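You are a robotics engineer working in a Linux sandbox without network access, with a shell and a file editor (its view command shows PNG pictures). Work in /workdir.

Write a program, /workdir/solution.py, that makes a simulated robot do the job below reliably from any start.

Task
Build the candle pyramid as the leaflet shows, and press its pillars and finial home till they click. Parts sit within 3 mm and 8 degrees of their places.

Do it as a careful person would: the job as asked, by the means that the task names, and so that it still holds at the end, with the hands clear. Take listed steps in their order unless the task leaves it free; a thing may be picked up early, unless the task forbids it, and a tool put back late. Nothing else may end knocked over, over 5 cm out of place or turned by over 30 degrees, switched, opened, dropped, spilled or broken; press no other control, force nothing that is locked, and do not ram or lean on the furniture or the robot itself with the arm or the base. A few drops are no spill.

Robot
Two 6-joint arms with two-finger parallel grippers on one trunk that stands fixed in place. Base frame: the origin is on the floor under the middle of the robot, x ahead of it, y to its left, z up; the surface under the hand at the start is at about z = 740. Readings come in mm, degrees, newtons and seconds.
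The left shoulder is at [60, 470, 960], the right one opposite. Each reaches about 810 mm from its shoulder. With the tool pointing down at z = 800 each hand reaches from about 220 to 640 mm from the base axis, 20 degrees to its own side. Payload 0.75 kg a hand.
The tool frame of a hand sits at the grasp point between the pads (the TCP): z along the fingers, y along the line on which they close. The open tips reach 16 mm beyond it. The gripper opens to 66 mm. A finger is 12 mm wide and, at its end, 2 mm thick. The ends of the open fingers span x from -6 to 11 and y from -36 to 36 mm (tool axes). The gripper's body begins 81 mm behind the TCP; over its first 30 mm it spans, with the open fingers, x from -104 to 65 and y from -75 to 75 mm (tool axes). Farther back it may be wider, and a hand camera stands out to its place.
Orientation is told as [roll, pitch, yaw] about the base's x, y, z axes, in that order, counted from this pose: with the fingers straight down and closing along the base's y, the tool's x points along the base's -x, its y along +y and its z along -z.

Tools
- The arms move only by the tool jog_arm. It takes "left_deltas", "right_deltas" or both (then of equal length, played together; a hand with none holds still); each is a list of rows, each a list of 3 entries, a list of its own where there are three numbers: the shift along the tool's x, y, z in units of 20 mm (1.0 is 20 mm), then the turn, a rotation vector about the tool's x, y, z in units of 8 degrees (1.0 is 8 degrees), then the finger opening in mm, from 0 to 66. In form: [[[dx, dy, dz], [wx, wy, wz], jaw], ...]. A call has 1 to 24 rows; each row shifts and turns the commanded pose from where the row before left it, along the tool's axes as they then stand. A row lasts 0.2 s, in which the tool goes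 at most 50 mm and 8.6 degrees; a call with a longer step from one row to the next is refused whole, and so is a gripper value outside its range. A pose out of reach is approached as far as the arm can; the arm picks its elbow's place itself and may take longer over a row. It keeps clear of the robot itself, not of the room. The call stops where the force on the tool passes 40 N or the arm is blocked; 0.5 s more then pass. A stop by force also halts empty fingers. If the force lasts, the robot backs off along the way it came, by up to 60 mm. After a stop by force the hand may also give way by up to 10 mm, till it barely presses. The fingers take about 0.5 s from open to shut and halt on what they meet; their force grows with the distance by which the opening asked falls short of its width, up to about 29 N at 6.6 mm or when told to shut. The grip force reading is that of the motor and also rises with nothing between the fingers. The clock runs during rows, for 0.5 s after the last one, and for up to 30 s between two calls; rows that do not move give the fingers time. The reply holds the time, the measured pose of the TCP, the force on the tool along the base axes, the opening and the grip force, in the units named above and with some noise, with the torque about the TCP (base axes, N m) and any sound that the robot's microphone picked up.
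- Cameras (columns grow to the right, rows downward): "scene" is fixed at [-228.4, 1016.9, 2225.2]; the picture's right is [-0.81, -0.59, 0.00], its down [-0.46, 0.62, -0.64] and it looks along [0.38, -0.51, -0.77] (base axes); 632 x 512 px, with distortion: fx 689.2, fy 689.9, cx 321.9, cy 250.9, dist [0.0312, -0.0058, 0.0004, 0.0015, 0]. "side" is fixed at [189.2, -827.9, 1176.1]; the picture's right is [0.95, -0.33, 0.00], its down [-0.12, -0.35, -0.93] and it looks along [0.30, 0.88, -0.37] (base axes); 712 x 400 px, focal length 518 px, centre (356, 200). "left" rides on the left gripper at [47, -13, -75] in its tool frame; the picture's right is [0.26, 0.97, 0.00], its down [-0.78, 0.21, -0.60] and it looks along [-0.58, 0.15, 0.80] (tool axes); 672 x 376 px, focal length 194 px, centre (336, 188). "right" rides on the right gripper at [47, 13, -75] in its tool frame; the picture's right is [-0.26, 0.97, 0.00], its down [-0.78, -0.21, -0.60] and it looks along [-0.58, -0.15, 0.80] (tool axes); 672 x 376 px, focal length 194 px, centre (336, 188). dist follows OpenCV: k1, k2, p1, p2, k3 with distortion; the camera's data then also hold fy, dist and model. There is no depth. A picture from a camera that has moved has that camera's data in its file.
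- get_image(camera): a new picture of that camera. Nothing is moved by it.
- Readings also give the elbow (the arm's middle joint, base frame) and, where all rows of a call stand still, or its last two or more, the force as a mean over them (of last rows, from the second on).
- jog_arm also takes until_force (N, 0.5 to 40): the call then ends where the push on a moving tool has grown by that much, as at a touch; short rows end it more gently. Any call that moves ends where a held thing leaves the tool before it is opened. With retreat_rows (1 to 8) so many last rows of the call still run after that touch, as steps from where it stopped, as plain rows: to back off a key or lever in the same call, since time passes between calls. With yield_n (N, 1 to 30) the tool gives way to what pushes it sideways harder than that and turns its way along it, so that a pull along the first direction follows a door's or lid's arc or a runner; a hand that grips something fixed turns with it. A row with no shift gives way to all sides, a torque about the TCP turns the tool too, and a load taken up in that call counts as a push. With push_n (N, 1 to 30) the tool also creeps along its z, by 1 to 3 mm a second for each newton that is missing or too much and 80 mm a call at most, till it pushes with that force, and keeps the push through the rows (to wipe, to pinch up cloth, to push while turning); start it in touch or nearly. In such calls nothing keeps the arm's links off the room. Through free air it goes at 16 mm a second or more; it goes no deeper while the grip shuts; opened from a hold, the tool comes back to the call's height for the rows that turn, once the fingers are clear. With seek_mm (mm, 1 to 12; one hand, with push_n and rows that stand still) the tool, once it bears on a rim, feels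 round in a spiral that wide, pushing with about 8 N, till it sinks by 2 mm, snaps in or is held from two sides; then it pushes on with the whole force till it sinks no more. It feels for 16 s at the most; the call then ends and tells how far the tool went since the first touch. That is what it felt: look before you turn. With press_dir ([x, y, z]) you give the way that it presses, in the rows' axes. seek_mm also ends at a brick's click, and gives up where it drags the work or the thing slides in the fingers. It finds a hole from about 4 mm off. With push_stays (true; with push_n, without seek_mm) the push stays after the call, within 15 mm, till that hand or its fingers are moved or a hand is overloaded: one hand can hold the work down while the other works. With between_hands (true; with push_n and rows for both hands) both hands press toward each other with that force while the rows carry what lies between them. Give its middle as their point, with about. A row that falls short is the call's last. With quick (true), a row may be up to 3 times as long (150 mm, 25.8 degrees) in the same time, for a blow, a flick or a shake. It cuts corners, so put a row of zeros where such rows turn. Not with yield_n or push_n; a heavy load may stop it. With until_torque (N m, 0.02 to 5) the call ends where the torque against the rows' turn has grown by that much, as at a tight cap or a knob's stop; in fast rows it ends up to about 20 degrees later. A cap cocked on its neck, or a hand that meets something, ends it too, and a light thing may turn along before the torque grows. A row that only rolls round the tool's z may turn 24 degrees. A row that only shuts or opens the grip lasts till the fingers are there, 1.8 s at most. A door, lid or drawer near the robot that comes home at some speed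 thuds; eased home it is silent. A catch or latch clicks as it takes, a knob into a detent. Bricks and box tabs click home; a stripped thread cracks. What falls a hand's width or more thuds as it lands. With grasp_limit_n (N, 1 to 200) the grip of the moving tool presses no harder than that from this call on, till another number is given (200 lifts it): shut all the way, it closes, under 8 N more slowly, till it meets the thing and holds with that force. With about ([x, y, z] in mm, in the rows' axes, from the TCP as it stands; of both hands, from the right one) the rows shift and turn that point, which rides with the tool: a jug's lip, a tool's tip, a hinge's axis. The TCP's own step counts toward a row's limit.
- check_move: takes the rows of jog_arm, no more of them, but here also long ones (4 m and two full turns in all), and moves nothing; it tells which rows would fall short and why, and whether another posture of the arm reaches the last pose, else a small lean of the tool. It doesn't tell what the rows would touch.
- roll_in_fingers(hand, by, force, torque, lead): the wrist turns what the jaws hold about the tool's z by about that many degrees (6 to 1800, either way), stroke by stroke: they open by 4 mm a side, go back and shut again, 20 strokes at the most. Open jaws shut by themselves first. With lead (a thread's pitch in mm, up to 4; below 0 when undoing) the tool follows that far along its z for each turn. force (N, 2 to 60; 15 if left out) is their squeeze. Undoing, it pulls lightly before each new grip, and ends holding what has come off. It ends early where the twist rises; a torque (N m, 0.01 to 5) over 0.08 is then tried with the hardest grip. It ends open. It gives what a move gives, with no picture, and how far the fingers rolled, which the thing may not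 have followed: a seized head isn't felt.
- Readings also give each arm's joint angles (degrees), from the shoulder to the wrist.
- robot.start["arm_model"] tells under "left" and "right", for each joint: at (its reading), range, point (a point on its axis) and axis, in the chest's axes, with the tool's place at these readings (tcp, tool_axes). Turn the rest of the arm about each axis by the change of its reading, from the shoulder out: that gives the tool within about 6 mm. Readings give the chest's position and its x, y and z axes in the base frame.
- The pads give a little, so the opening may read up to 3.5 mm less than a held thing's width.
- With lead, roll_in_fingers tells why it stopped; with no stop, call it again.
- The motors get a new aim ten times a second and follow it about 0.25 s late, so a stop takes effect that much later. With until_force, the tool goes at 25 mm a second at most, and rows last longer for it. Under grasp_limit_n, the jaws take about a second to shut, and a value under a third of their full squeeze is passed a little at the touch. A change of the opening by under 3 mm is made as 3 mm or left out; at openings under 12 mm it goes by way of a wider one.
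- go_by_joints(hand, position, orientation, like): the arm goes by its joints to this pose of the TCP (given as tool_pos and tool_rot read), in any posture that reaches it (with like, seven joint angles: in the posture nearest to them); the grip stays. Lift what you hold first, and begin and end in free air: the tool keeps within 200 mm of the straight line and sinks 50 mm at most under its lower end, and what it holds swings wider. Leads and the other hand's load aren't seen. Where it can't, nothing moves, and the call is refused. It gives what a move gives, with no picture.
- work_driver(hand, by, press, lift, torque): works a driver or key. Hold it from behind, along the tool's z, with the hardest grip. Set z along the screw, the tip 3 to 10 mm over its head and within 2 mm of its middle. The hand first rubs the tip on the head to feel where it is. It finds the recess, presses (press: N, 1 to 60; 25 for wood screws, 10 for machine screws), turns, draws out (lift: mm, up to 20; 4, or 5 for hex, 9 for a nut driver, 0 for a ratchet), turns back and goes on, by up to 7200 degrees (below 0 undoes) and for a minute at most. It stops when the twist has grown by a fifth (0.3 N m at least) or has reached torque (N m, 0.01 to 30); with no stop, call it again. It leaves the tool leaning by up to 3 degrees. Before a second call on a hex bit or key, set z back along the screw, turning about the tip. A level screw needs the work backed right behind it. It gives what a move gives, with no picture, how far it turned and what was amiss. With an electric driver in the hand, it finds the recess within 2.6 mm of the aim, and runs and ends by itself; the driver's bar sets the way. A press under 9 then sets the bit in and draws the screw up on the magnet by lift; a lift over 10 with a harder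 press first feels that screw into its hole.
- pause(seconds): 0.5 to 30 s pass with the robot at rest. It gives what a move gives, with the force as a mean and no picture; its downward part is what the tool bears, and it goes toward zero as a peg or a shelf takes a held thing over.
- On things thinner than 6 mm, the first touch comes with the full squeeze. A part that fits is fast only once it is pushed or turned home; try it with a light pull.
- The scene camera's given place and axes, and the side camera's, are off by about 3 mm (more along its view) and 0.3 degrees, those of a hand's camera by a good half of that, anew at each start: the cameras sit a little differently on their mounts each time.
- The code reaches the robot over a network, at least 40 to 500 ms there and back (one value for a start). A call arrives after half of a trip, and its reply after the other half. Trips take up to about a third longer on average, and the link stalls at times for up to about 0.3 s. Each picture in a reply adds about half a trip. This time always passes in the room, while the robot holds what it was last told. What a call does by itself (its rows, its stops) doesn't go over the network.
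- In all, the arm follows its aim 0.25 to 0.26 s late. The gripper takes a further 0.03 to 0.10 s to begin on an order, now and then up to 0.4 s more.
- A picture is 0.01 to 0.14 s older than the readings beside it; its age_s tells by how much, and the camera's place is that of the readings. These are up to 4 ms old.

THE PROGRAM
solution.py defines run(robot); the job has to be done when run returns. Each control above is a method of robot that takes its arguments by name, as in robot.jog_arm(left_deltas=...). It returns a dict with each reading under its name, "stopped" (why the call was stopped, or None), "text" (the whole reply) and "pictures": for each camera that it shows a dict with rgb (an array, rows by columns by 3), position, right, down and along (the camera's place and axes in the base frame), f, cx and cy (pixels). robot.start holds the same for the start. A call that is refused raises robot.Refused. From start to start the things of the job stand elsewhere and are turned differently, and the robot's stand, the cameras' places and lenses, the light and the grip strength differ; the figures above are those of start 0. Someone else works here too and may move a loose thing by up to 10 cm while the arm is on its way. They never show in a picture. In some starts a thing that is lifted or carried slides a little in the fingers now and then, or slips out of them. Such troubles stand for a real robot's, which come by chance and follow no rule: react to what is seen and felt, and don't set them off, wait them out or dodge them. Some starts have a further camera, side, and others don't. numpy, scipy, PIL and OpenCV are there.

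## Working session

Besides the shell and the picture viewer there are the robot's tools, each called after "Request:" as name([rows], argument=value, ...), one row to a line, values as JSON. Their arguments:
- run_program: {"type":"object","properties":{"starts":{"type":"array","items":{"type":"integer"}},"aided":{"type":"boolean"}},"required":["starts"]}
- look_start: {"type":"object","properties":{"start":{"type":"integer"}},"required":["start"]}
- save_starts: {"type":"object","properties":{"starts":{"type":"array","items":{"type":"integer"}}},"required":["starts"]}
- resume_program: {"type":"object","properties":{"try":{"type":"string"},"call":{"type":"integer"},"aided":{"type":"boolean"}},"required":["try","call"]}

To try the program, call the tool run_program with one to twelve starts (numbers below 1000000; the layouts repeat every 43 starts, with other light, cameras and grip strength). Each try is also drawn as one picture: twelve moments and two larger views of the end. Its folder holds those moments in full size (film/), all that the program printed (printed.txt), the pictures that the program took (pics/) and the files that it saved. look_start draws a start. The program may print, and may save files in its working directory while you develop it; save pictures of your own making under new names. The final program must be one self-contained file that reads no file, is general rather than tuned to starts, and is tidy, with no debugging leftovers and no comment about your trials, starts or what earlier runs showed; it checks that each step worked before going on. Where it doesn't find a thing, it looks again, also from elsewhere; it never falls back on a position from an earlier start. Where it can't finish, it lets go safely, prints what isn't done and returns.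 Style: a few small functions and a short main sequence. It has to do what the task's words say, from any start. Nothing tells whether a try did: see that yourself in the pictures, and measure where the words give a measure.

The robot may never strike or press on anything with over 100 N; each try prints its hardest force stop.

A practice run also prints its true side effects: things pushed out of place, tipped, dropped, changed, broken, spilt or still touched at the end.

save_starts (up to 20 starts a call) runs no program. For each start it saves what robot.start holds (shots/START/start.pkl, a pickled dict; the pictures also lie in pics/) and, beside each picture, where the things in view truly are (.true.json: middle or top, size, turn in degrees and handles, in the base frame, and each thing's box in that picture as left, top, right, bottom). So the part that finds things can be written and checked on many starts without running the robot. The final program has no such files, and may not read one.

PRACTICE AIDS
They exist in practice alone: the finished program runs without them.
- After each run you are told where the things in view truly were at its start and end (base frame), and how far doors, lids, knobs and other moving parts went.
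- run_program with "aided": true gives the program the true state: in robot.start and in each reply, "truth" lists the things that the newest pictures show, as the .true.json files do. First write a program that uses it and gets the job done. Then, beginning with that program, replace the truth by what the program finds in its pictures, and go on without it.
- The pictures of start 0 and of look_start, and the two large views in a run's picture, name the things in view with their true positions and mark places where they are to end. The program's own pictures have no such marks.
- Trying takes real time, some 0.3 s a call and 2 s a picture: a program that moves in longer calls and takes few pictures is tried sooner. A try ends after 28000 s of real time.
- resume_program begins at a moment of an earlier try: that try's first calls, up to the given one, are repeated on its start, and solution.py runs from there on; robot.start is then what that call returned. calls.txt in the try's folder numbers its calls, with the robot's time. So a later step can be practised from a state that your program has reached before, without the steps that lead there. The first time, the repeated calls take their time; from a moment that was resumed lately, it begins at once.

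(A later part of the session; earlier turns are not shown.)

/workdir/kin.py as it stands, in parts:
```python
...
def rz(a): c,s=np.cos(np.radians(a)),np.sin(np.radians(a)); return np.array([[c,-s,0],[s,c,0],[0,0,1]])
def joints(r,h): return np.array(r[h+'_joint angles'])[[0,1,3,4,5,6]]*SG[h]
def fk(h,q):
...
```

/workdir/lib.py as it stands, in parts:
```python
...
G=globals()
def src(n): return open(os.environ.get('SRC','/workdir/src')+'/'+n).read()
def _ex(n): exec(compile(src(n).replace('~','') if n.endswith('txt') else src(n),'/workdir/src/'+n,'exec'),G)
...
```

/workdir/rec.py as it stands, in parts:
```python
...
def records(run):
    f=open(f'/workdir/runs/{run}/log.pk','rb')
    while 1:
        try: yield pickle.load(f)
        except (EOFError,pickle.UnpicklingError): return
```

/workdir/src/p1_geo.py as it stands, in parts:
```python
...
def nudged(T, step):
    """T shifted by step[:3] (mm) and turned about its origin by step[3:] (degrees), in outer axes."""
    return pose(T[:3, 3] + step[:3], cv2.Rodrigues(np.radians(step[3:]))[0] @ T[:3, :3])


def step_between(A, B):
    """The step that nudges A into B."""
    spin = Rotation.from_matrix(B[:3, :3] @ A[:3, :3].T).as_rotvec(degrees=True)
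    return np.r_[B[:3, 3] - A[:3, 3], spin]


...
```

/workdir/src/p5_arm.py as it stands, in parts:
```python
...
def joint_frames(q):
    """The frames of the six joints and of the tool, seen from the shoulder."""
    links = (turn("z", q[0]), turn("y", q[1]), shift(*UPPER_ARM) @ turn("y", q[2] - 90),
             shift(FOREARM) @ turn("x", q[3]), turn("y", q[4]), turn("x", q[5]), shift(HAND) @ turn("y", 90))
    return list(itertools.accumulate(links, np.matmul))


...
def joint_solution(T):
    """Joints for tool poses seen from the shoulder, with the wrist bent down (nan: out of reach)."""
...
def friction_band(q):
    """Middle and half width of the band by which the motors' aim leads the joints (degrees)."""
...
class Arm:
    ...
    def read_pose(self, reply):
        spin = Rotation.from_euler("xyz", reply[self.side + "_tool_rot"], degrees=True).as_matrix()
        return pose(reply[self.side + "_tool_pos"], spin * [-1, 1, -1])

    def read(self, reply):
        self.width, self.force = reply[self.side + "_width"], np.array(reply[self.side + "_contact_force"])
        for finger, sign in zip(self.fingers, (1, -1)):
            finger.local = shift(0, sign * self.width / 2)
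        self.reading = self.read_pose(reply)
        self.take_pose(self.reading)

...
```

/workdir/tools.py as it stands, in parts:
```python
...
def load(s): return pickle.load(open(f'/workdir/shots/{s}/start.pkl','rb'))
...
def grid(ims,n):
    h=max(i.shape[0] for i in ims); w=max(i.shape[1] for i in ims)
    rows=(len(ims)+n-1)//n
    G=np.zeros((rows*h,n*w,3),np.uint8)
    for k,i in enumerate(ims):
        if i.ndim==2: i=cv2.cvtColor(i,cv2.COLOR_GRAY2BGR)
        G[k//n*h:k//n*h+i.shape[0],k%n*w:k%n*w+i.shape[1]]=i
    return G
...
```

Request:
run_program(starts=[0,43,86,129])

```text
start 0: the program ran to its end; ended at 223 s after 183 calls; force stops 0; side effects: none; picture: runs/011_start0/film.png
truly, at the start (base frame, mm): pyramid base middle [573.0, 42.0, 755.0], turned -97.0 degrees; turntable middle [372.0, -150.0, 769.0], turned -159.0 degrees; wooden fir middle [365.0, -357.0, 776.0], turned 69.0 degrees; toadstool middle [455.0, -331.0, 770.0], turned 171.0 degrees; snowman middle [429.0, -274.0, 774.0], turned 49.0 degrees; pyramid candle middle [524.0, -136.0, 782.0], turned -86.0 degrees; pyramid candle middle [529.0, -198.0, 782.0], turned -86.0 degrees; pyramid candle middle [534.0, -260.0, 782.0], turned -86.0 degrees; pyramid candle middle [538.0, -322.0, 782.0], turned -86.0 degrees; brass spindle middle [621.0, -319.0, 817.0], turned -86.0 degrees; yoke middle [571.0, 318.0, 761.0], turned -2.0 degrees; rotor hub middle [385.0, 286.0, 762.0], turned -110.0 degrees; vane middle [396.0, 431.0, 766.0], turned -92.0 degrees; vane middle [444.0, 429.0, 766.0], turned -92.0 degrees; vane middle [492.0, 427.0, 766.0], turned -92.0 degrees; vane middle [540.0, 425.0, 766.0], turned -92.0 degrees
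truly, at the end (base frame, mm): pyramid base middle [573.0, 42.0, 755.0], turned -97.0 degrees; turntable middle [372.0, -150.0, 769.0], turned -159.0 degrees; wooden fir middle [365.0, -357.0, 776.0], turned 69.0 degrees; toadstool middle [455.0, -331.0, 770.0], turned 171.0 degrees; snowman middle [429.0, -274.0, 774.0], turned 49.0 degrees; pyramid candle middle [524.0, -136.0, 782.0], turned -86.0 degrees; pyramid candle middle [529.0, -198.0, 782.0], turned -86.0 degrees; pyramid candle middle [534.0, -260.0, 782.0], turned -86.0 degrees; pyramid candle middle [538.0, -322.0, 782.0], turned -86.0 degrees; brass spindle middle [621.0, -319.0, 817.0], turned -86.0 degrees; yoke middle [571.0, 318.0, 761.0], turned -2.0 degrees; rotor hub middle [385.0, 286.0, 762.0], turned -110.0 degrees; vane middle [396.0, 431.0, 766.0], turned -92.0 degrees; vane middle [444.0, 429.0, 766.0], turned -92.0 degrees; vane middle [492.0, 427.0, 766.0], turned -92.0 degrees; vane middle [540.0, 425.0, 766.0], turned -92.0 degrees
ok 222.5

start 43: the program ran to its end; ended at 223 s after 183 calls; force stops 0; side effects: none; picture: runs/011_start43/film.png
truly, at the start (base frame, mm): pyramid base middle [573.0, 42.0, 755.0], turned -97.0 degrees; turntable middle [372.0, -150.0, 769.0], turned -159.0 degrees; wooden fir middle [365.0, -357.0, 776.0], turned 69.0 degrees; toadstool middle [455.0, -331.0, 770.0], turned 171.0 degrees; snowman middle [429.0, -274.0, 774.0], turned 49.0 degrees; pyramid candle middle [524.0, -136.0, 782.0], turned -86.0 degrees; pyramid candle middle [529.0, -198.0, 782.0], turned -86.0 degrees; pyramid candle middle [534.0, -260.0, 782.0], turned -86.0 degrees; pyramid candle middle [538.0, -322.0, 782.0], turned -86.0 degrees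; brass spindle middle [621.0, -319.0, 817.0], turned -86.0 degrees; yoke middle [571.0, 318.0, 761.0], turned -2.0 degrees; rotor hub middle [385.0, 286.0, 762.0], turned -110.0 degrees; vane middle [396.0, 431.0, 766.0], turned -92.0 degrees; vane middle [444.0, 429.0, 766.0], turned -92.0 degrees; vane middle [492.0, 427.0, 766.0], turned -92.0 degrees; vane middle [540.0, 425.0, 766.0], turned -92.0 degrees
truly, at the end (base frame, mm): pyramid base middle [573.0, 42.0, 755.0], turned -97.0 degrees; turntable middle [372.0, -150.0, 769.0], turned -159.0 degrees; wooden fir middle [365.0, -357.0, 776.0], turned 69.0 degrees; toadstool middle [455.0, -331.0, 770.0], turned 171.0 degrees; snowman middle [429.0, -274.0, 774.0], turned 49.0 degrees; pyramid candle middle [524.0, -136.0, 782.0], turned -86.0 degrees; pyramid candle middle [529.0, -198.0, 782.0], turned -86.0 degrees; pyramid candle middle [534.0, -260.0, 782.0], turned -86.0 degrees; pyramid candle middle [538.0, -322.0, 782.0], turned -86.0 degrees; brass spindle middle [621.0, -319.0, 817.0], turned -86.0 degrees; yoke middle [571.0, 318.0, 761.0], turned -2.0 degrees; rotor hub middle [385.0, 286.0, 762.0], turned -110.0 degrees; vane middle [396.0, 431.0, 766.0], turned -92.0 degrees; vane middle [444.0, 429.0, 766.0], turned -92.0 degrees; vane middle [492.0, 427.0, 766.0], turned -92.0 degrees; vane middle [540.0, 425.0, 766.0], turned -92.0 degrees
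ok 223.1

start 86: the program ran to its end; ended at 232 s after 183 calls; force stops 0; side effects: none; picture: runs/011_start86/film.png
truly, at the start (base frame, mm): pyramid base middle [573.0, 42.0, 755.0], turned -97.0 degrees; turntable middle [372.0, -150.0, 769.0], turned -159.0 degrees; wooden fir middle [365.0, -357.0, 776.0], turned 69.0 degrees; toadstool middle [455.0, -331.0, 770.0], turned 171.0 degrees; snowman middle [429.0, -274.0, 774.0], turned 49.0 degrees; pyramid candle middle [524.0, -136.0, 782.0], turned -86.0 degrees; pyramid candle middle [529.0, -198.0, 782.0], turned -86.0 degrees; pyramid candle middle [534.0, -260.0, 782.0], turned -86.0 degrees; pyramid candle middle [538.0, -322.0, 782.0], turned -86.0 degrees; brass spindle middle [621.0, -319.0, 817.0], turned -86.0 degrees; yoke middle [571.0, 318.0, 761.0], turned -2.0 degrees; rotor hub middle [385.0, 286.0, 762.0], turned -110.0 degrees; vane middle [396.0, 431.0, 766.0], turned -92.0 degrees; vane middle [444.0, 429.0, 766.0], turned -92.0 degrees; vane middle [492.0, 427.0, 766.0], turned -92.0 degrees; vane middle [540.0, 425.0, 766.0], turned -92.0 degrees
truly, at the end (base frame, mm): pyramid base middle [573.0, 42.0, 755.0], turned -97.0 degrees; turntable middle [372.0, -150.0, 769.0], turned -159.0 degrees; wooden fir middle [365.0, -357.0, 776.0], turned 69.0 degrees; toadstool middle [455.0, -331.0, 770.0], turned 171.0 degrees; snowman middle [429.0, -274.0, 774.0], turned 49.0 degrees; pyramid candle middle [524.0, -136.0, 782.0], turned -86.0 degrees; pyramid candle middle [529.0, -198.0, 782.0], turned -86.0 degrees; pyramid candle middle [534.0, -260.0, 782.0], turned -86.0 degrees; pyramid candle middle [538.0, -322.0, 782.0], turned -86.0 degrees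; brass spindle middle [621.0, -319.0, 817.0], turned -86.0 degrees; yoke middle [571.0, 318.0, 761.0], turned -2.0 degrees; rotor hub middle [385.0, 286.0, 762.0], turned -110.0 degrees; vane middle [396.0, 431.0, 766.0], turned -92.0 degrees; vane middle [444.0, 429.0, 766.0], turned -92.0 degrees; vane middle [492.0, 427.0, 766.0], turned -92.0 degrees; vane middle [540.0, 425.0, 766.0], turned -92.0 degrees
ok 231.4

start 129: the program ran to its end; ended at 228 s after 183 calls; force stops 0; side effects: none; picture: runs/011_start129/film.png
truly, at the start (base frame, mm): pyramid base middle [573.0, 42.0, 755.0], turned -97.0 degrees; turntable middle [372.0, -150.0, 769.0], turned -159.0 degrees; wooden fir middle [365.0, -357.0, 776.0], turned 69.0 degrees; toadstool middle [455.0, -331.0, 770.0], turned 171.0 degrees; snowman middle [429.0, -274.0, 774.0], turned 49.0 degrees; pyramid candle middle [524.0, -136.0, 782.0], turned -86.0 degrees; pyramid candle middle [529.0, -198.0, 782.0], turned -86.0 degrees; pyramid candle middle [534.0, -260.0, 782.0], turned -86.0 degrees; pyramid candle middle [538.0, -322.0, 782.0], turned -86.0 degrees; brass spindle middle [621.0, -319.0, 817.0], turned -86.0 degrees; yoke middle [571.0, 318.0, 761.0], turned -2.0 degrees; rotor hub middle [385.0, 286.0, 762.0], turned -110.0 degrees; vane middle [396.0, 431.0, 766.0], turned -92.0 degrees; vane middle [444.0, 429.0, 766.0], turned -92.0 degrees; vane middle [492.0, 427.0, 766.0], turned -92.0 degrees; vane middle [540.0, 425.0, 766.0], turned -92.0 degrees
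truly, at the end (base frame, mm): pyramid base middle [573.0, 42.0, 755.0], turned -97.0 degrees; turntable middle [372.0, -150.0, 769.0], turned -159.0 degrees; wooden fir middle [365.0, -357.0, 776.0], turned 69.0 degrees; toadstool middle [455.0, -331.0, 770.0], turned 171.0 degrees; snowman middle [429.0, -274.0, 774.0], turned 49.0 degrees; pyramid candle middle [524.0, -136.0, 782.0], turned -86.0 degrees; pyramid candle middle [529.0, -198.0, 782.0], turned -86.0 degrees; pyramid candle middle [534.0, -260.0, 782.0], turned -86.0 degrees; pyramid candle middle [538.0, -322.0, 782.0], turned -86.0 degrees; brass spindle middle [621.0, -319.0, 817.0], turned -86.0 degrees; yoke middle [571.0, 318.0, 761.0], turned -2.0 degrees; rotor hub middle [385.0, 286.0, 762.0], turned -110.0 degrees; vane middle [396.0, 431.0, 766.0], turned -92.0 degrees; vane middle [444.0, 429.0, 766.0], turned -92.0 degrees; vane middle [492.0, 427.0, 766.0], turned -92.0 degrees; vane middle [540.0, 425.0, 766.0], turned -92.0 degrees
ok 228.0
```

```bash
cd /workdir; cat runs/011_start0/out.txt runs/011_start43/out.txt | cut -c1-200; cat > /tmp/t16.py <<'EOF'
import sys; sys.path.insert(0,'/workdir')
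from lib import *
from tools import *
DS={s:pickle.load(open(f'/workdir/runs/011_start{s}/D.pkl','rb')) for s in (0,43,86,129)}
ims=[]
for s,h in ((0,'left'),(86,'right')):
  D=DS[s]
  for j in range(6):
    im=np.full((250,440,3),255,'u1');ys=[.3,2,1.2,.4,.6,.2][j]
    cv2.line(im,(220,0),(220,250),(200,200,200));cv2.line(im,(0,125),(440,125),(200,200,200))
    for a,b in zip(D,D[1:]):
        dq=b[h][1][j]-a[h][1][j];e=b[h][0][j]-b[h][1][j]
        x=np.sign(dq)*np.log10(1+abs(dq)/.02)/2.4
        cv2.circle(im,(int(220+220*x),int(125-125*e/ys)),2,(0,0,220) if b['kind']=='p' else (220,0,0) if b['n']<3 else (0,150,0),-1)
    cv2.putText(im,'J%d +-%.1f'%(j+1,ys),(5,20),0,.6,(0,0,0));ims.append(im)
cv2.imwrite('/workdir/v/a.png',grid(ims,3))
EOF
python3 /tmp/t16.py
```

```text
[1 2 9] left [-22.87  25.24  90.33  -4.04  36.6    7.78] [ 0.07 -0.22 -0.26 -0.11 -0.12  0.49]
[2 4 20] right [22.87 25.24 90.33  4.04 36.6  -7.78] [ 0.05 -0.22 -0.23  0.13 -0.14 -0.13]
[178 218 923] left [-22.87  25.24  90.33  -4.04  36.6    7.78] [-0.24 -0.26  0.03  0.61 -0.33 -0.36] 217.8
[179 219 926] right [22.87 25.24 90.33  4.04 36.6  -7.78] [-0.07 -1.23 -0.43 -0.12  0.16 -0.08] 218.7
[180 220 930] left [-22.87  22.98  87.81  -3.64  41.37   7.27] [-0.16 -1.84 -0.99 -0.04  0.12 -0.04] 219.7
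[181 221 933] right [22.87 22.98 87.81  3.64 41.37 -7.27] [-0.09 -1.88 -0.96  0.06  0.23 -0.01] 220.6
[182 222 937] left [-22.87  25.24  90.33  -4.04  36.6    7.78] [-0.09 -0.34  0.04 -0.37 -0.38  0.38] 221.5
[183 222 940] right [22.87 25.24 90.33  4.04 36.6  -7.78] [-0.04 -0.19 -0.16  0.16 -0.34 -0.15] 222.5
[1 2 8] left [-28.68  23.36  89.96   0.22  51.69  -0.8 ] [-0.06 -0.43  0.2  -0.16 -0.48  0.24]
[2 3 17] right [28.68 23.36 89.96 -0.22 51.69  0.8 ] [ 0.05 -0.35  0.01 -0.12 -0.46  0.03]
[178 218 913] left [-28.68  23.36  89.96   0.22  51.69  -0.8 ] [-0.04 -0.23 -1.12 -0.19 -0.05  0.37] 218.3
[179 219 916] right [28.68 23.36 89.96 -0.22 51.69  0.8 ] [-0.05 -0.31  0.1  -0.08  0.01  0.29] 219.2
[180 220 919] left [-28.68  21.3   87.12   0.21  56.58  -0.77] [ 0.04 -1.83 -0.99 -0.24  0.32  0.28] 220.2
[181 221 923] right [28.68 21.3  87.12 -0.21 56.58  0.77] [-0.07 -1.88 -0.84 -0.07  0.12  0.16] 221.2
[182 222 926] left [-28.68  23.36  89.96   0.22  51.69  -0.8 ] [ 0.04 -0.18 -0.11 -0.29 -0.21  0.32] 222.1
[183 223 929] right [28.68 23.36 89.96 -0.22 51.69  0.8 ] [-0.08 -0.3   0.08 -0.05 -0.48  0.15] 223.1
```

View /workdir/v/a.png

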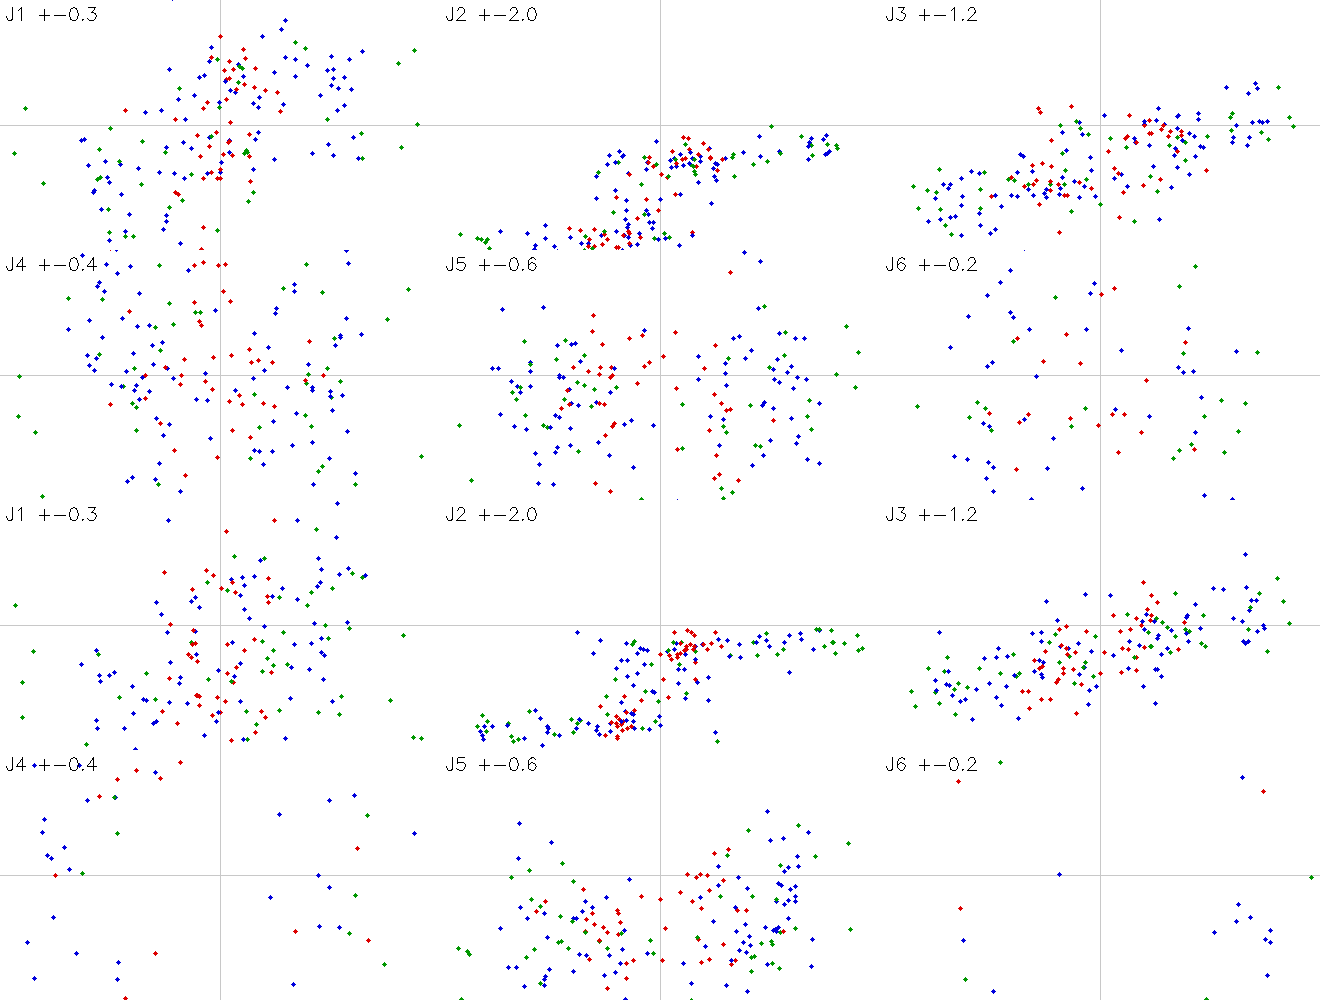

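```bash
cd /workdir; cat > /tmp/t16.py <<'EOF'
import sys; sys.path.insert(0,'/workdir')
from lib import *
from tools import *
from rec import records
ims=[]
for s,h in ((0,'left'),(86,'right')):
  D=pickle.load(open(f'/workdir/runs/011_start{s}/D.pkl','rb'))
  RR=[r for r in records(f'011_start{s}') if r['name'] in('jog_arm','pause')]
  if s==0:
    for r in RR[:6]: print(r['name'],*[(k[5:],v) for k,v in r['reply'].items() if k.startswith(h) and k[5:] in ('tool_pos','tool_rot','joint angles','contact_force','moment','elbow')])
  for j in range(6):
    im=np.full((250,440,3),255,'u1');ys=[.4,2,1.2,1.5,1,1.5][j]
    cv2.line(im,(0,125),(440,125),(200,200,200))
    for k,(b,r) in enumerate(zip(D,RR)):
        e=b[h][0][j]-b[h][1][j];e2=b[h][1][j]-np.delete(r['reply'][h+'_joint angles'],2)[j]*(1 if h=='left' else [-1,1,1,-1,1,-1][j])*1
        cv2.circle(im,(int(2.4*k),int(125-125*e/ys)),2,(0,0,220) if b['kind']=='p' else (220,0,0),-1)
    cv2.putText(im,'J%d +-%.1f'%(j+1,ys),(5,20),0,.6,(0,0,0));ims.append(im)
  print(D[5][h][1],RR[5]['reply'][h+'_joint angles'])
cv2.imwrite('/workdir/v/a.png',grid(ims,3))
EOF
python3 /tmp/t16.py
```

```text
pause ('tool_pos', [557.8, 250.1, 895.0]) ('tool_rot', [-0.3, -27.3, -27.6]) ('contact_force', [0.6, -0.6, 1.5]) ('moment', [0.02, 0.07, -0.02]) ('joint angles', [22.9, 25.7, 0.0, 90.4, 4.0, 36.8, -7.4]) ('elbow', [229.1, 398.0, 1205.0])
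jog_arm ('tool_pos', [555.9, 247.5, 893.8]) ('tool_rot', [-0.2, -27.0, -28.3]) ('contact_force', [-2.9, 1.4, -0.1]) ('moment', [0.01, 0.03, 0.0]) ('joint angles', [23.3, 25.7, 0.0, 90.4, 4.0, 37.0, -7.7]) ('elbow', [229.1, 397.0, 1204.0])
pause ('tool_pos', [556.0, 247.1, 893.7]) ('tool_rot', [-0.2, -27.0, -28.3]) ('contact_force', [-1.5, 1.2, 0.5]) ('moment', [0.04, 0.01, -0.02]) ('joint angles', [23.3, 25.8, 0.0, 90.4, 4.0, 37.0, -7.7]) ('elbow', [229.1, 397.0, 1204.0])
jog_arm ('tool_pos', [551.1, 249.9, 887.9]) ('tool_rot', [0.0, -25.8, -28.4]) ('contact_force', [-0.9, 0.4, -0.2]) ('moment', [-0.07, -0.09, -0.01]) ('joint angles', [23.3, 25.8, 0.0, 91.2, 3.6, 37.4, -7.5]) ('elbow', [229.1, 397.0, 1204.0])
jog_arm ('tool_pos', [551.3, 249.8, 888.0]) ('tool_rot', [-0.2, -25.9, -28.0]) ('contact_force', [-2.7, 1.6, -0.1]) ('moment', [0.03, -0.05, -0.01]) ('joint angles', [23.3, 25.8, 0.0, 91.2, 3.8, 37.3, -7.4]) ('elbow', [229.1, 397.0, 1204.0])
jog_arm ('tool_pos', [552.3, 247.9, 891.9]) ('tool_rot', [-0.3, -26.4, -28.0]) ('contact_force', [0.8, 0.3, -2.6]) ('moment', [-0.02, 0.09, 0.03]) ('joint angles', [23.4, 25.6, 0.0, 90.9, 3.8, 37.3, -7.1]) ('elbow', [228.0, 397.1, 1204.9])
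[-23.42  25.49  91.08  -3.86  37.19   7.19] [23.4, 25.6, 0.0, 90.9, 3.8, 37.3, -7.1]
[ 37.6   13.73 119.9  -39.64   9.52  45.69] [37.6, 13.8, 0.0, 119.7, -38.9, 9.5, 44.9]
```

View /workdir/v/a.png

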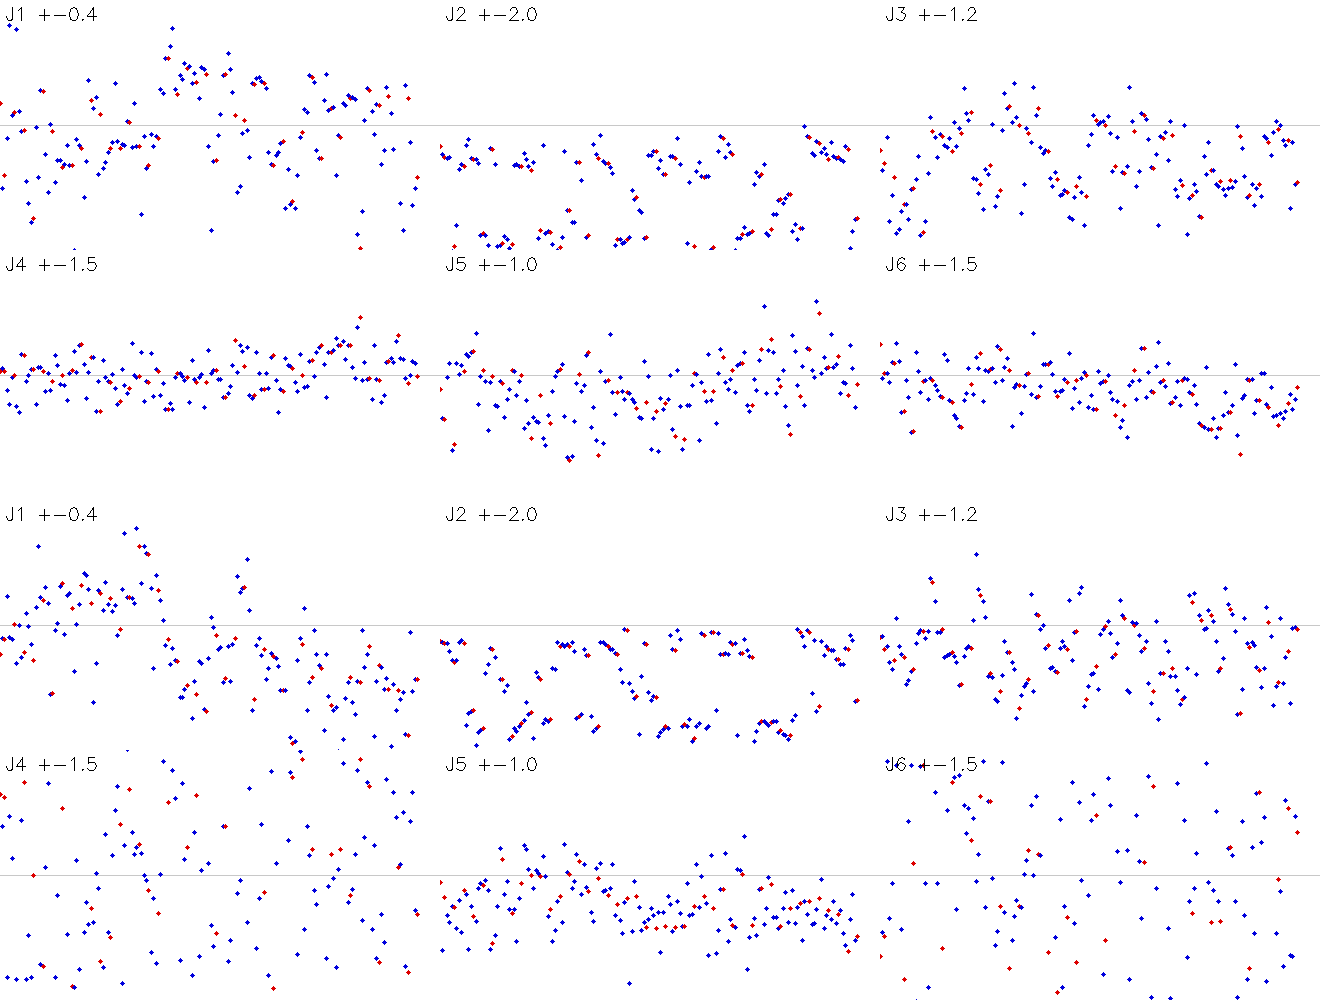

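```bash
cd /workdir; cat > /tmp/t17.py <<'EOF'
import sys; sys.path.insert(0,'/workdir')
from lib import *
from rec import records
s,h=43,'right'
D=pickle.load(open(f'/workdir/runs/011_start{s}/D.pkl','rb'))
RR=[r for r in records(f'011_start{s}') if r['name'] in('jog_arm','pause')]
for k in range(1,48):
    a,b=D[k-1],D[k];ja=np.delete(RR[k]['reply'][h+'_joint angles'],2)
    da=b[h][0]-a[h][0];dq=b[h][1]-a[h][1];e=b[h][0]-b[h][1]
    print(b['kind'],b.get('n',0),' | '.join('%5.2f %5.2f %5.2f'%(da[j],dq[j],e[j]) for j in (0,1,2,4)),'|',ja[[0,1,2,4]])
EOF
python3 /tmp/t17.py
```

```text
j 2 -0.19 -0.03 -0.10 |  0.00  0.02 -0.45 |  0.00  0.07 -0.03 |  0.04 -0.09 -0.37 | [28.6 23.9 89.9 52.2]
p 0  0.00 -0.05 -0.04 |  0.00  0.03 -0.48 |  0.00  0.24 -0.27 |  0.00 -0.47  0.09 | [28.6 23.9 90.1 51.7]
j 2  0.30  0.35 -0.09 | -1.69 -0.28 -1.89 | -0.10 -0.01 -0.36 |  0.86  1.00 -0.04 | [28.8 23.7 90.1 52.6]
j 4 -0.23 -0.26 -0.06 |  0.00 -0.27 -1.63 |  1.21  1.13 -0.28 | -0.16 -0.27  0.06 | [28.6 23.4 91.2 52.4]
j 1 -0.49 -0.44 -0.11 | -0.13 -0.09 -1.67 | -0.19  0.09 -0.55 |  0.22 -0.09  0.37 | [28.2 23.3 91.3 52.4]
p 0  0.00 -0.01 -0.10 |  0.00 -0.04 -1.63 |  0.00  0.02 -0.57 |  0.00  0.02  0.36 | [28.2 23.3 91.3 52.4]
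j 2  0.40 -0.03  0.33 |  1.22 -0.00 -0.40 |  0.00 -0.04 -0.53 | -0.16  0.04  0.16 | [28.2 23.3 91.3 52.4]
j 1 -0.18  0.11  0.04 |  0.00  0.04 -0.44 | -1.10 -0.96 -0.67 | -0.10  0.32 -0.26 | [28.3 23.3 90.3 52.7]
j 4 -0.59 -0.52 -0.03 |  1.55  1.45 -0.33 |  0.96  0.53 -0.24 |  0.00 -0.38  0.12 | [27.7 24.7 90.9 52.3]
p 0  0.00 -0.01 -0.01 |  0.00  0.05 -0.39 |  0.00  0.03 -0.27 |  0.00  0.12 -0.00 | [27.7 24.8 90.9 52.4]
j 2  0.46  0.34  0.11 | -0.05  0.03 -0.47 | -0.76 -0.08 -0.95 |  0.00  0.05 -0.05 | [28.  24.9 90.7 52.6]
j 4 -0.04  0.00  0.06 |  0.00  0.01 -0.48 |  0.00 -0.09 -0.86 |  0.00 -0.02 -0.03 | [28.  24.9 90.6 52.6]
j 4 -0.13 -0.00 -0.06 | -1.04  0.01 -1.54 |  0.89 -0.05  0.09 | -0.76 -0.46 -0.32 | [28.  24.9 90.6 52.1]
p 0  0.00  0.01 -0.07 |  0.00 -0.02 -1.53 |  0.00  0.03  0.06 |  0.00 -0.01 -0.31 | [28.  24.9 90.6 52.1]
j 2  0.00  0.00 -0.07 |  0.08  0.04 -1.48 |  1.05  1.34 -0.23 | -0.52 -0.98  0.14 | [28.  24.8 92.1 51. ]
j 4 -0.42 -0.33 -0.17 | -1.52 -0.93 -2.07 |  0.65  0.32  0.10 |  0.09  0.31 -0.08 | [27.7 23.9 92.3 51.4]
j 4 -0.26 -0.33 -0.11 |  1.67 -0.05 -0.36 | -0.65  0.15 -0.70 |  0.17  0.10 -0.01 | [27.4 23.9 92.5 51.4]
p 0  0.00  0.00 -0.11 |  0.00  0.00 -0.36 |  0.00  0.00 -0.70 |  0.00  0.00 -0.01 | [27.4 23.9 92.5 51.4]
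j 2 -0.53 -0.60 -0.03 |  0.00  0.06 -0.42 | -0.16 -0.19 -0.67 | -0.54 -0.27 -0.28 | [26.8 24.  92.3 51.2]
j 2 -0.09  0.04 -0.16 |  1.76  1.76 -0.42 | -0.19 -0.09 -0.77 |  0.00 -0.26 -0.02 | [26.8 25.7 92.3 50.9]
j 3  2.56  2.42 -0.02 | -1.24  0.03 -1.69 | -1.12 -0.86 -1.03 |  2.79  2.36  0.41 | [29.3 25.7 91.4 53.3]
p 0  0.00  0.05 -0.06 |  0.00  0.00 -1.69 |  0.00 -0.15 -0.88 |  0.00  0.15  0.25 | [29.3 25.7 91.2 53.4]
j 4  0.54  0.42  0.06 | -0.22 -0.02 -1.89 | -0.61 -0.93 -0.55 |  0.00  0.35 -0.10 | [29.8 25.7 90.4 53.7]
j 1 -0.06  0.05 -0.05 |  0.00 -0.08 -1.80 | -0.22  0.06 -0.84 | -0.04 -0.16  0.02 | [29.8 25.7 90.3 53.7]
j 4  0.00 -0.01 -0.04 |  1.38 -0.04 -0.39 | -0.12 -0.07 -0.88 | -0.43 -0.50  0.08 | [29.8 25.6 90.2 53.1]
p 0  0.00  0.00 -0.04 |  0.00  0.04 -0.43 |  0.00 -0.07 -0.81 |  0.00 -0.07  0.15 | [29.8 25.6 90.2 53. ]
j 1 -0.18 -0.07 -0.16 | -0.23  0.06 -0.71 |  0.00 -0.03 -0.78 |  0.00 -0.04  0.19 | [29.7 25.7 90.2 53. ]
j 2 -0.08 -0.06 -0.18 | -0.03 -0.04 -0.71 |  0.18  0.06 -0.67 | -0.46 -0.12 -0.15 | [29.7 25.7 90.2 53. ]
j 4 -0.15 -0.13 -0.21 | -0.15 -0.03 -0.83 |  1.36  1.17 -0.47 |  0.00 -0.55  0.40 | [29.5 25.7 91.3 52.4]
p 0  0.00 -0.08 -0.13 |  0.00 -0.00 -0.83 |  0.00  0.19 -0.67 |  0.00  0.01  0.39 | [29.5 25.6 91.6 52.4]
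j 2  0.11 -0.02  0.01 |  0.17 -0.03 -0.63 | -0.24  0.05 -0.96 |  0.72  0.78  0.34 | [29.4 25.7 91.5 53.2]
j 2  0.00  0.00  0.00 |  0.00  0.01 -0.64 | -0.11 -0.05 -1.02 |  0.00  0.03  0.31 | [29.4 25.7 91.5 53.2]
j 4  0.00 -0.00  0.00 |  1.09  0.60 -0.14 |  0.00 -0.13 -0.89 | -0.30  0.02 -0.01 | [29.4 26.2 91.4 53.2]
p 0  0.00 -0.05  0.05 |  0.00  0.02 -0.17 |  0.00 -0.02 -0.87 |  0.00 -0.01 -0.00 | [29.4 26.3 91.4 53.2]
j 2 -0.24 -0.11 -0.07 | -1.03  0.08 -1.28 | -0.89 -0.75 -1.00 | -0.19 -0.23  0.04 | [29.2 26.3 90.7 52.9]
j 1  0.23 -0.03  0.19 | -0.03  0.02 -1.33 | -0.20 -0.28 -0.92 | -0.26 -0.06 -0.16 | [29.2 26.3 90.5 52.8]
j 2  0.36  0.38  0.16 |  0.00 -0.07 -1.26 | -1.10 -1.06 -0.96 | -0.65 -0.76 -0.05 | [29.6 26.3 89.3 52.2]
p 0  0.00 -0.01  0.17 |  0.00 -0.03 -1.23 |  0.00 -0.05 -0.91 |  0.00 -0.12  0.07 | [29.6 26.3 89.2 52.1]
j 4  0.12  0.11  0.18 | -0.82 -0.12 -1.93 |  0.00  0.00 -0.92 |  0.00 -0.09  0.16 | [29.7 26.2 89.2 52. ]
j 2 -0.46 -0.18 -0.10 | -0.19 -0.22 -1.91 | -0.08 -0.16 -0.84 |  0.39  0.17  0.38 | [29.6 25.9 89.2 52. ]
j 4  0.00 -0.04 -0.06 |  1.78  0.06 -0.19 | -0.23 -0.05 -1.02 |  0.00  0.10  0.28 | [29.5 25.9 89.2 52.1]
p 0  0.00 -0.01 -0.05 |  0.00  0.01 -0.20 |  0.00  0.02 -1.04 |  0.00 -0.13  0.41 | [29.5 26.  89.1 52.1]
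j 3  2.22  2.12  0.05 | -2.25 -0.68 -1.76 | -1.69 -1.66 -1.07 |  3.28  3.36  0.33 | [31.6 25.3 87.5 55.4]
j 1  0.40  0.13  0.32 | -0.07 -0.03 -1.79 |  0.18 -0.01 -0.88 | -0.62 -0.08 -0.21 | [31.8 25.3 87.4 55.4]
j 2 -0.21  0.07  0.03 | -1.05 -1.29 -1.55 |  0.00 -0.02 -0.86 |  0.00 -0.41  0.20 | [31.8 24.  87.4 54.9]
p 0  0.00  0.01  0.02 |  0.00 -0.04 -1.52 |  0.00 -0.00 -0.85 |  0.00  0.04  0.16 | [31.8 23.9 87.4 55. ]
j 1 -0.04  0.02 -0.04 | -0.95 -0.77 -1.70 |  0.00 -0.01 -0.84 | -0.41 -0.22 -0.03 | [31.8 23.2 87.4 54.8]
```

```bash
cd /workdir; cat > /tmp/t17.py <<'EOF'
import sys; sys.path.insert(0,'/workdir')
from lib import *
from rec import records
from tools import *
ims=[];S=[]
for s in (0,43,129):
  D=pickle.load(open(f'/workdir/runs/011_start{s}/D.pkl','rb'))
  RR=[r for r in records(f'011_start{s}') if r['name'] in('jog_arm','pause')]
  for h in ('left','right'):
    out=[]
    for dec in (2,3,9):
        cmd=joint_frames(D[0][h][0])[-1];E=[];Q=[]
        for b,r in zip(D,RR):
            for d,w,o in r['args'].get(h+'_deltas',[]): cmd=cmd@nudged(np.eye(4),np.r_[np.round(d,dec)*20,np.round(w,dec)*8])
            E.append(joint_solution(cmd)-b[h][1]);Q.append(b[h][1])
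        E=np.array(E);out.append(E.std(0)[[0,3,5]].round(3))
    print(s,h,*out,'J1 lead by sixth',[round(x.mean(),2) for x in np.array_split(E[:,0],6)],'q1',[round(x.mean(),1) for x in np.array_split(np.array(Q)[:,0],6)])
    for k in range(1,len(D)-1):
        if D[k]['kind']=='j': S.append((D[k][h][0]-D[k-1][h][1],D[k][h][1]-D[k-1][h][1],D[k+1][h][1]-D[k-1][h][1] if D[k+1]['kind']=='p' else None,D[k]['n']))
for j in range(6):
    im=np.full((440,440,3),255,'u1');ys=[.8,3,2,1,1.4,1][j];mid=[0,-1.1,-.45,0,0,0][j]
    cv2.line(im,(220,0),(220,440),(200,200,200));cv2.line(im,(0,220),(440,220),(200,200,200));cv2.line(im,(0,440),(440,0),(200,200,200))
    for u,d,d2,n in S:
        P=lambda y:(int(220+220*(u[j]-mid)/ys),int(220-220*y/ys))
        cv2.circle(im,P(d[j]),2,{1:(0,0,220),2:(220,0,0)}.get(n,(0,150,0)),-1)
        if d2 is not None: cv2.line(im,P(d[j]),P(d2[j]),(0,0,0))
    cv2.putText(im,'J%d +-%.1f'%(j+1,ys),(5,20),0,.6,(0,0,0));ims.append(im)
cv2.imwrite('/workdir/v/a.png',grid(ims,3))
EOF
python3 /tmp/t17.py
```

```text
0 left [0.17 0.3  0.3 ] [0.15 0.22 0.26] [0.15 0.23 0.27] J1 lead by sixth [-0.06, -0.05, 0.09, 0.01, -0.03, -0.08] q1 [-22.4, -22.5, -25.3, -21.3, -23.5, -23.1]
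0 right [0.2  0.54 0.61] [0.14 0.25 0.33] [0.14 0.24 0.29] J1 lead by sixth [0.02, 0.07, 0.11, 0.08, 0.17, 0.09] q1 [21.4, 23.3, 23.2, 23.8, 21.2, 23.0]
43 left [0.27 0.71 0.75] [0.17 0.19 0.24] [0.16 0.18 0.23] J1 lead by sixth [0.06, 0.15, 0.16, 0.2, 0.12, 0.08] q1 [-29.3, -28.9, -28.6, -29.2, -27.8, -28.8]
43 right [0.16 0.28 0.4 ] [0.14 0.18 0.21] [0.14 0.19 0.21] J1 lead by sixth [-0.05, 0.0, -0.06, -0.07, 0.08, 0.11] q1 [28.5, 30.4, 30.9, 29.0, 29.3, 28.2]
129 left [0.17 0.38 0.38] [0.15 0.25 0.29] [0.15 0.25 0.29] J1 lead by sixth [-0.01, -0.0, -0.03, 0.08, 0.12, 0.19] q1 [-23.6, -24.2, -22.2, -24.6, -24.4, -22.8]
129 right [0.17 0.31 0.38] [0.13 0.23 0.26] [0.13 0.23 0.24] J1 lead by sixth [0.04, 0.01, 0.1, 0.15, 0.05, 0.01] q1 [24.1, 22.2, 21.2, 20.4, 22.0, 23.9]
```

View /workdir/v/a.png

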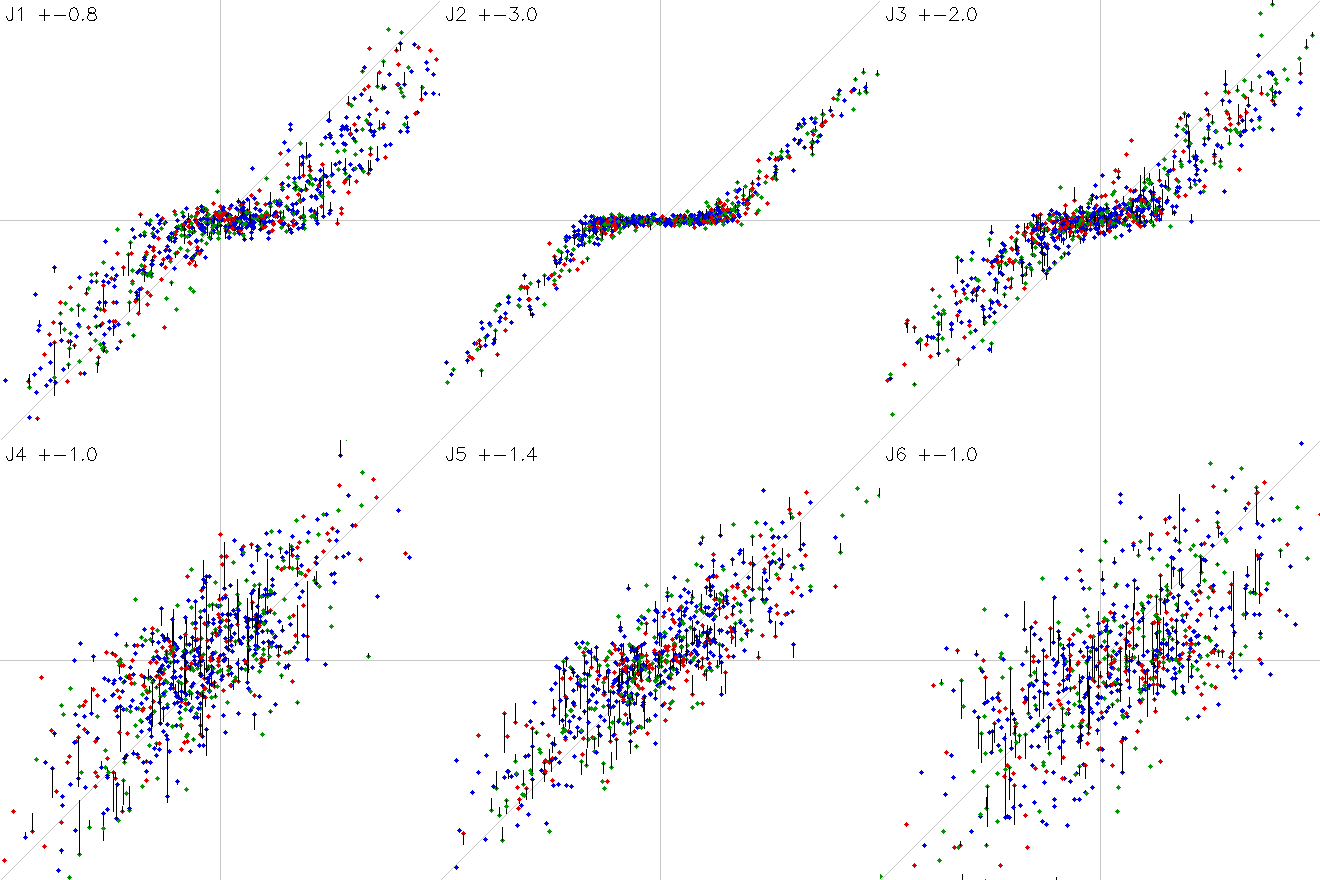

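```bash
cd /workdir; cat > /tmp/t18.py <<'EOF'
import sys; sys.path.insert(0,'/workdir')
from lib import *
from rec import records
R=[];P=[];PP=[]
for s in (0,43,129):
  D=pickle.load(open(f'/workdir/runs/011_start{s}/D.pkl','rb'))
  for h in ('left','right'):
    A=np.array([d[h][0] for d in D]);Q=np.array([d[h][1] for d in D]);T=np.array([d['t'] for d in D]);dq=np.diff(Q,axis=0,prepend=Q[:1]);e=A-Q-np.array([friction_band(q)[0] for q in Q])
    r=np.full(e.shape,np.nan)
    for j in range(6):
        for sg in (1,-1):
            m=sg*dq[:,j]>[.15,.2,.25,.25,.3,.25][j];r[m,j]=e[m,j]-e[m,j].mean()
    print(s,h,'band',np.array([[e[sg*dq[:,j]>[.15,.2,.25,.25,.3,.25][j],j].mean() for sg in (1,-1)] for j in range(6)]).ravel(),'sd',np.nanstd(r,0))
    R.append((T,r,Q))
    for k,d in enumerate(D):
        if d['kind']=='p' and k: P.append(np.r_[d['t']-D[k-1]['t'],step_between(joint_frames(Q[k-1])[-1],joint_frames(Q[k])[-1]),dq[k],D[k-1]['n']])
for lo,hi in ((.1,1.6),(1.6,3),(3,6),(6,12),(12,25),(25,60)):
    c=[]
    for j in range(6):
        x=np.concatenate([np.outer(r[:,j],r[:,j])[(T[:,None]-T>lo)&(T[:,None]-T<=hi)] for T,r,Q in R]);c.append(np.nanmean(x)/np.nanvar(np.concatenate([r[:,j] for T,r,Q in R])))
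    print('dt',lo,hi,np.array(c))
for lo,hi in ((0,.1),(.1,.25),(.25,.5),(.5,1),(1,2),(2,4)):
    c=[]
    for j in range(6):
        x=np.concatenate([np.outer(r[:,j],r[:,j])[(T[:,None]-T>10)&(abs(Q[:,None,j]-Q[:,j])>lo)&(abs(Q[:,None,j]-Q[:,j])<=hi)] for T,r,Q in R]);c.append(np.nanmean(x)/np.nanvar(np.concatenate([r[:,j] for T,r,Q in R])))
    print('dq',lo,hi,np.array(c))
r=np.vstack([r for T,r,Q in R]);print(np.array([[np.nanmean(r[:,i]*r[:,j])/np.nanstd(r[:,i])/np.nanstd(r[:,j]) for j in range(6)] for i in range(6)]))
P=np.array(P)
for m in (P[:,0]<2,P[:,0]>2,(P[:,0]<2)&(P[:,-1]==1),(P[:,0]<2)&(P[:,-1]==4)): print(m.sum(),P[m].std(0))
EOF
python3 /tmp/t18.py
```

```text
0 left band [ 0.07 -0.16  0.76 -0.81  0.36 -0.4   0.02  0.12 -0.08 -0.13 -0.28 -0.09] sd [0.11 0.14 0.19 0.24 0.22 0.22]
0 right band [ 0.19 -0.04  0.92 -0.74  0.04 -0.55 -0.1   0.11  0.05 -0.06 -0.11  0.29] sd [0.1  0.12 0.25 0.23 0.28 0.23]
43 left band [ 0.25 -0.02  0.86 -0.72  0.16 -0.58 -0.11 -0.09 -0.02 -0.05  0.12  0.22] sd [0.1  0.13 0.2  0.2  0.22 0.19]
43 right band [ 0.14 -0.09  0.94 -0.62 -0.18 -0.71 -0.03 -0.05  0.25  0.16  0.05  0.18] sd [0.11 0.15 0.23 0.18 0.25 0.2 ]
129 left band [ 0.19 -0.07  0.76 -0.88  0.31 -0.46 -0.29 -0.1  -0.01 -0.18  0.12  0.34] sd [0.11 0.11 0.21 0.23 0.22 0.28]
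129 right band [ 0.15 -0.04  0.8  -0.9   0.16 -0.38 -0.22  0.01 -0.02 -0.08  0.04  0.2 ] sd [0.09 0.13 0.18 0.17 0.22 0.23]
dt 0.1 1.6 [ 0.43 -0.06  0.01  0.06  0.12  0.17]
dt 1.6 3 [0.33 0.14 0.21 0.08 0.03 0.21]
dt 3 6 [0.23 0.16 0.17 0.06 0.12 0.04]
dt 6 12 [0.13 0.05 0.22 0.11 0.08 0.06]
dt 12 25 [0.1  0.04 0.05 0.02 0.08 0.07]
dt 25 60 [0.04 0.02 0.   0.02 0.03 0.05]
dq 0 0.1 [-0.02 -0.11 -0.02 -0.1  -0.05 -0.03]
dq 0.1 0.25 [ 0.04  0.   -0.01 -0.   -0.07  0.  ]
dq 0.25 0.5 [ 0.01 -0.02  0.02 -0.04 -0.03 -0.02]
dq 0.5 1 [-0.12 -0.04 -0.05 -0.02 -0.   -0.03]
dq 1 2 [ 0.   -0.01 -0.07 -0.04 -0.02  0.  ]
dq 2 4 [-0.04 -0.06 -0.04 -0.02 -0.06 -0.06]
[[ 1.    0.11 -0.08 -0.71  0.02  0.66]
 [ 0.11  1.   -0.82 -0.12  0.52 -0.06]
 [-0.08 -0.82  1.    0.06 -0.8   0.07]
 [-0.71 -0.12  0.06  1.   -0.18 -0.74]
 [ 0.02  0.52 -0.8  -0.18  1.   -0.06]
 [ 0.66 -0.06  0.07 -0.74 -0.06  1.  ]]
234 [0.05 0.31 0.23 0.46 0.07 0.09 0.05 0.03 0.05 0.07 0.09 0.08 0.1  1.11]
30 [0.05 0.49 0.38 0.94 0.06 0.14 0.08 0.04 0.07 0.1  0.09 0.12 0.1  1.09]
46 [0.06 0.28 0.21 0.38 0.05 0.06 0.05 0.02 0.05 0.07 0.08 0.08 0.1  0.  ]
68 [0.04 0.24 0.22 0.45 0.05 0.07 0.05 0.02 0.05 0.06 0.07 0.06 0.09 0.  ]
```

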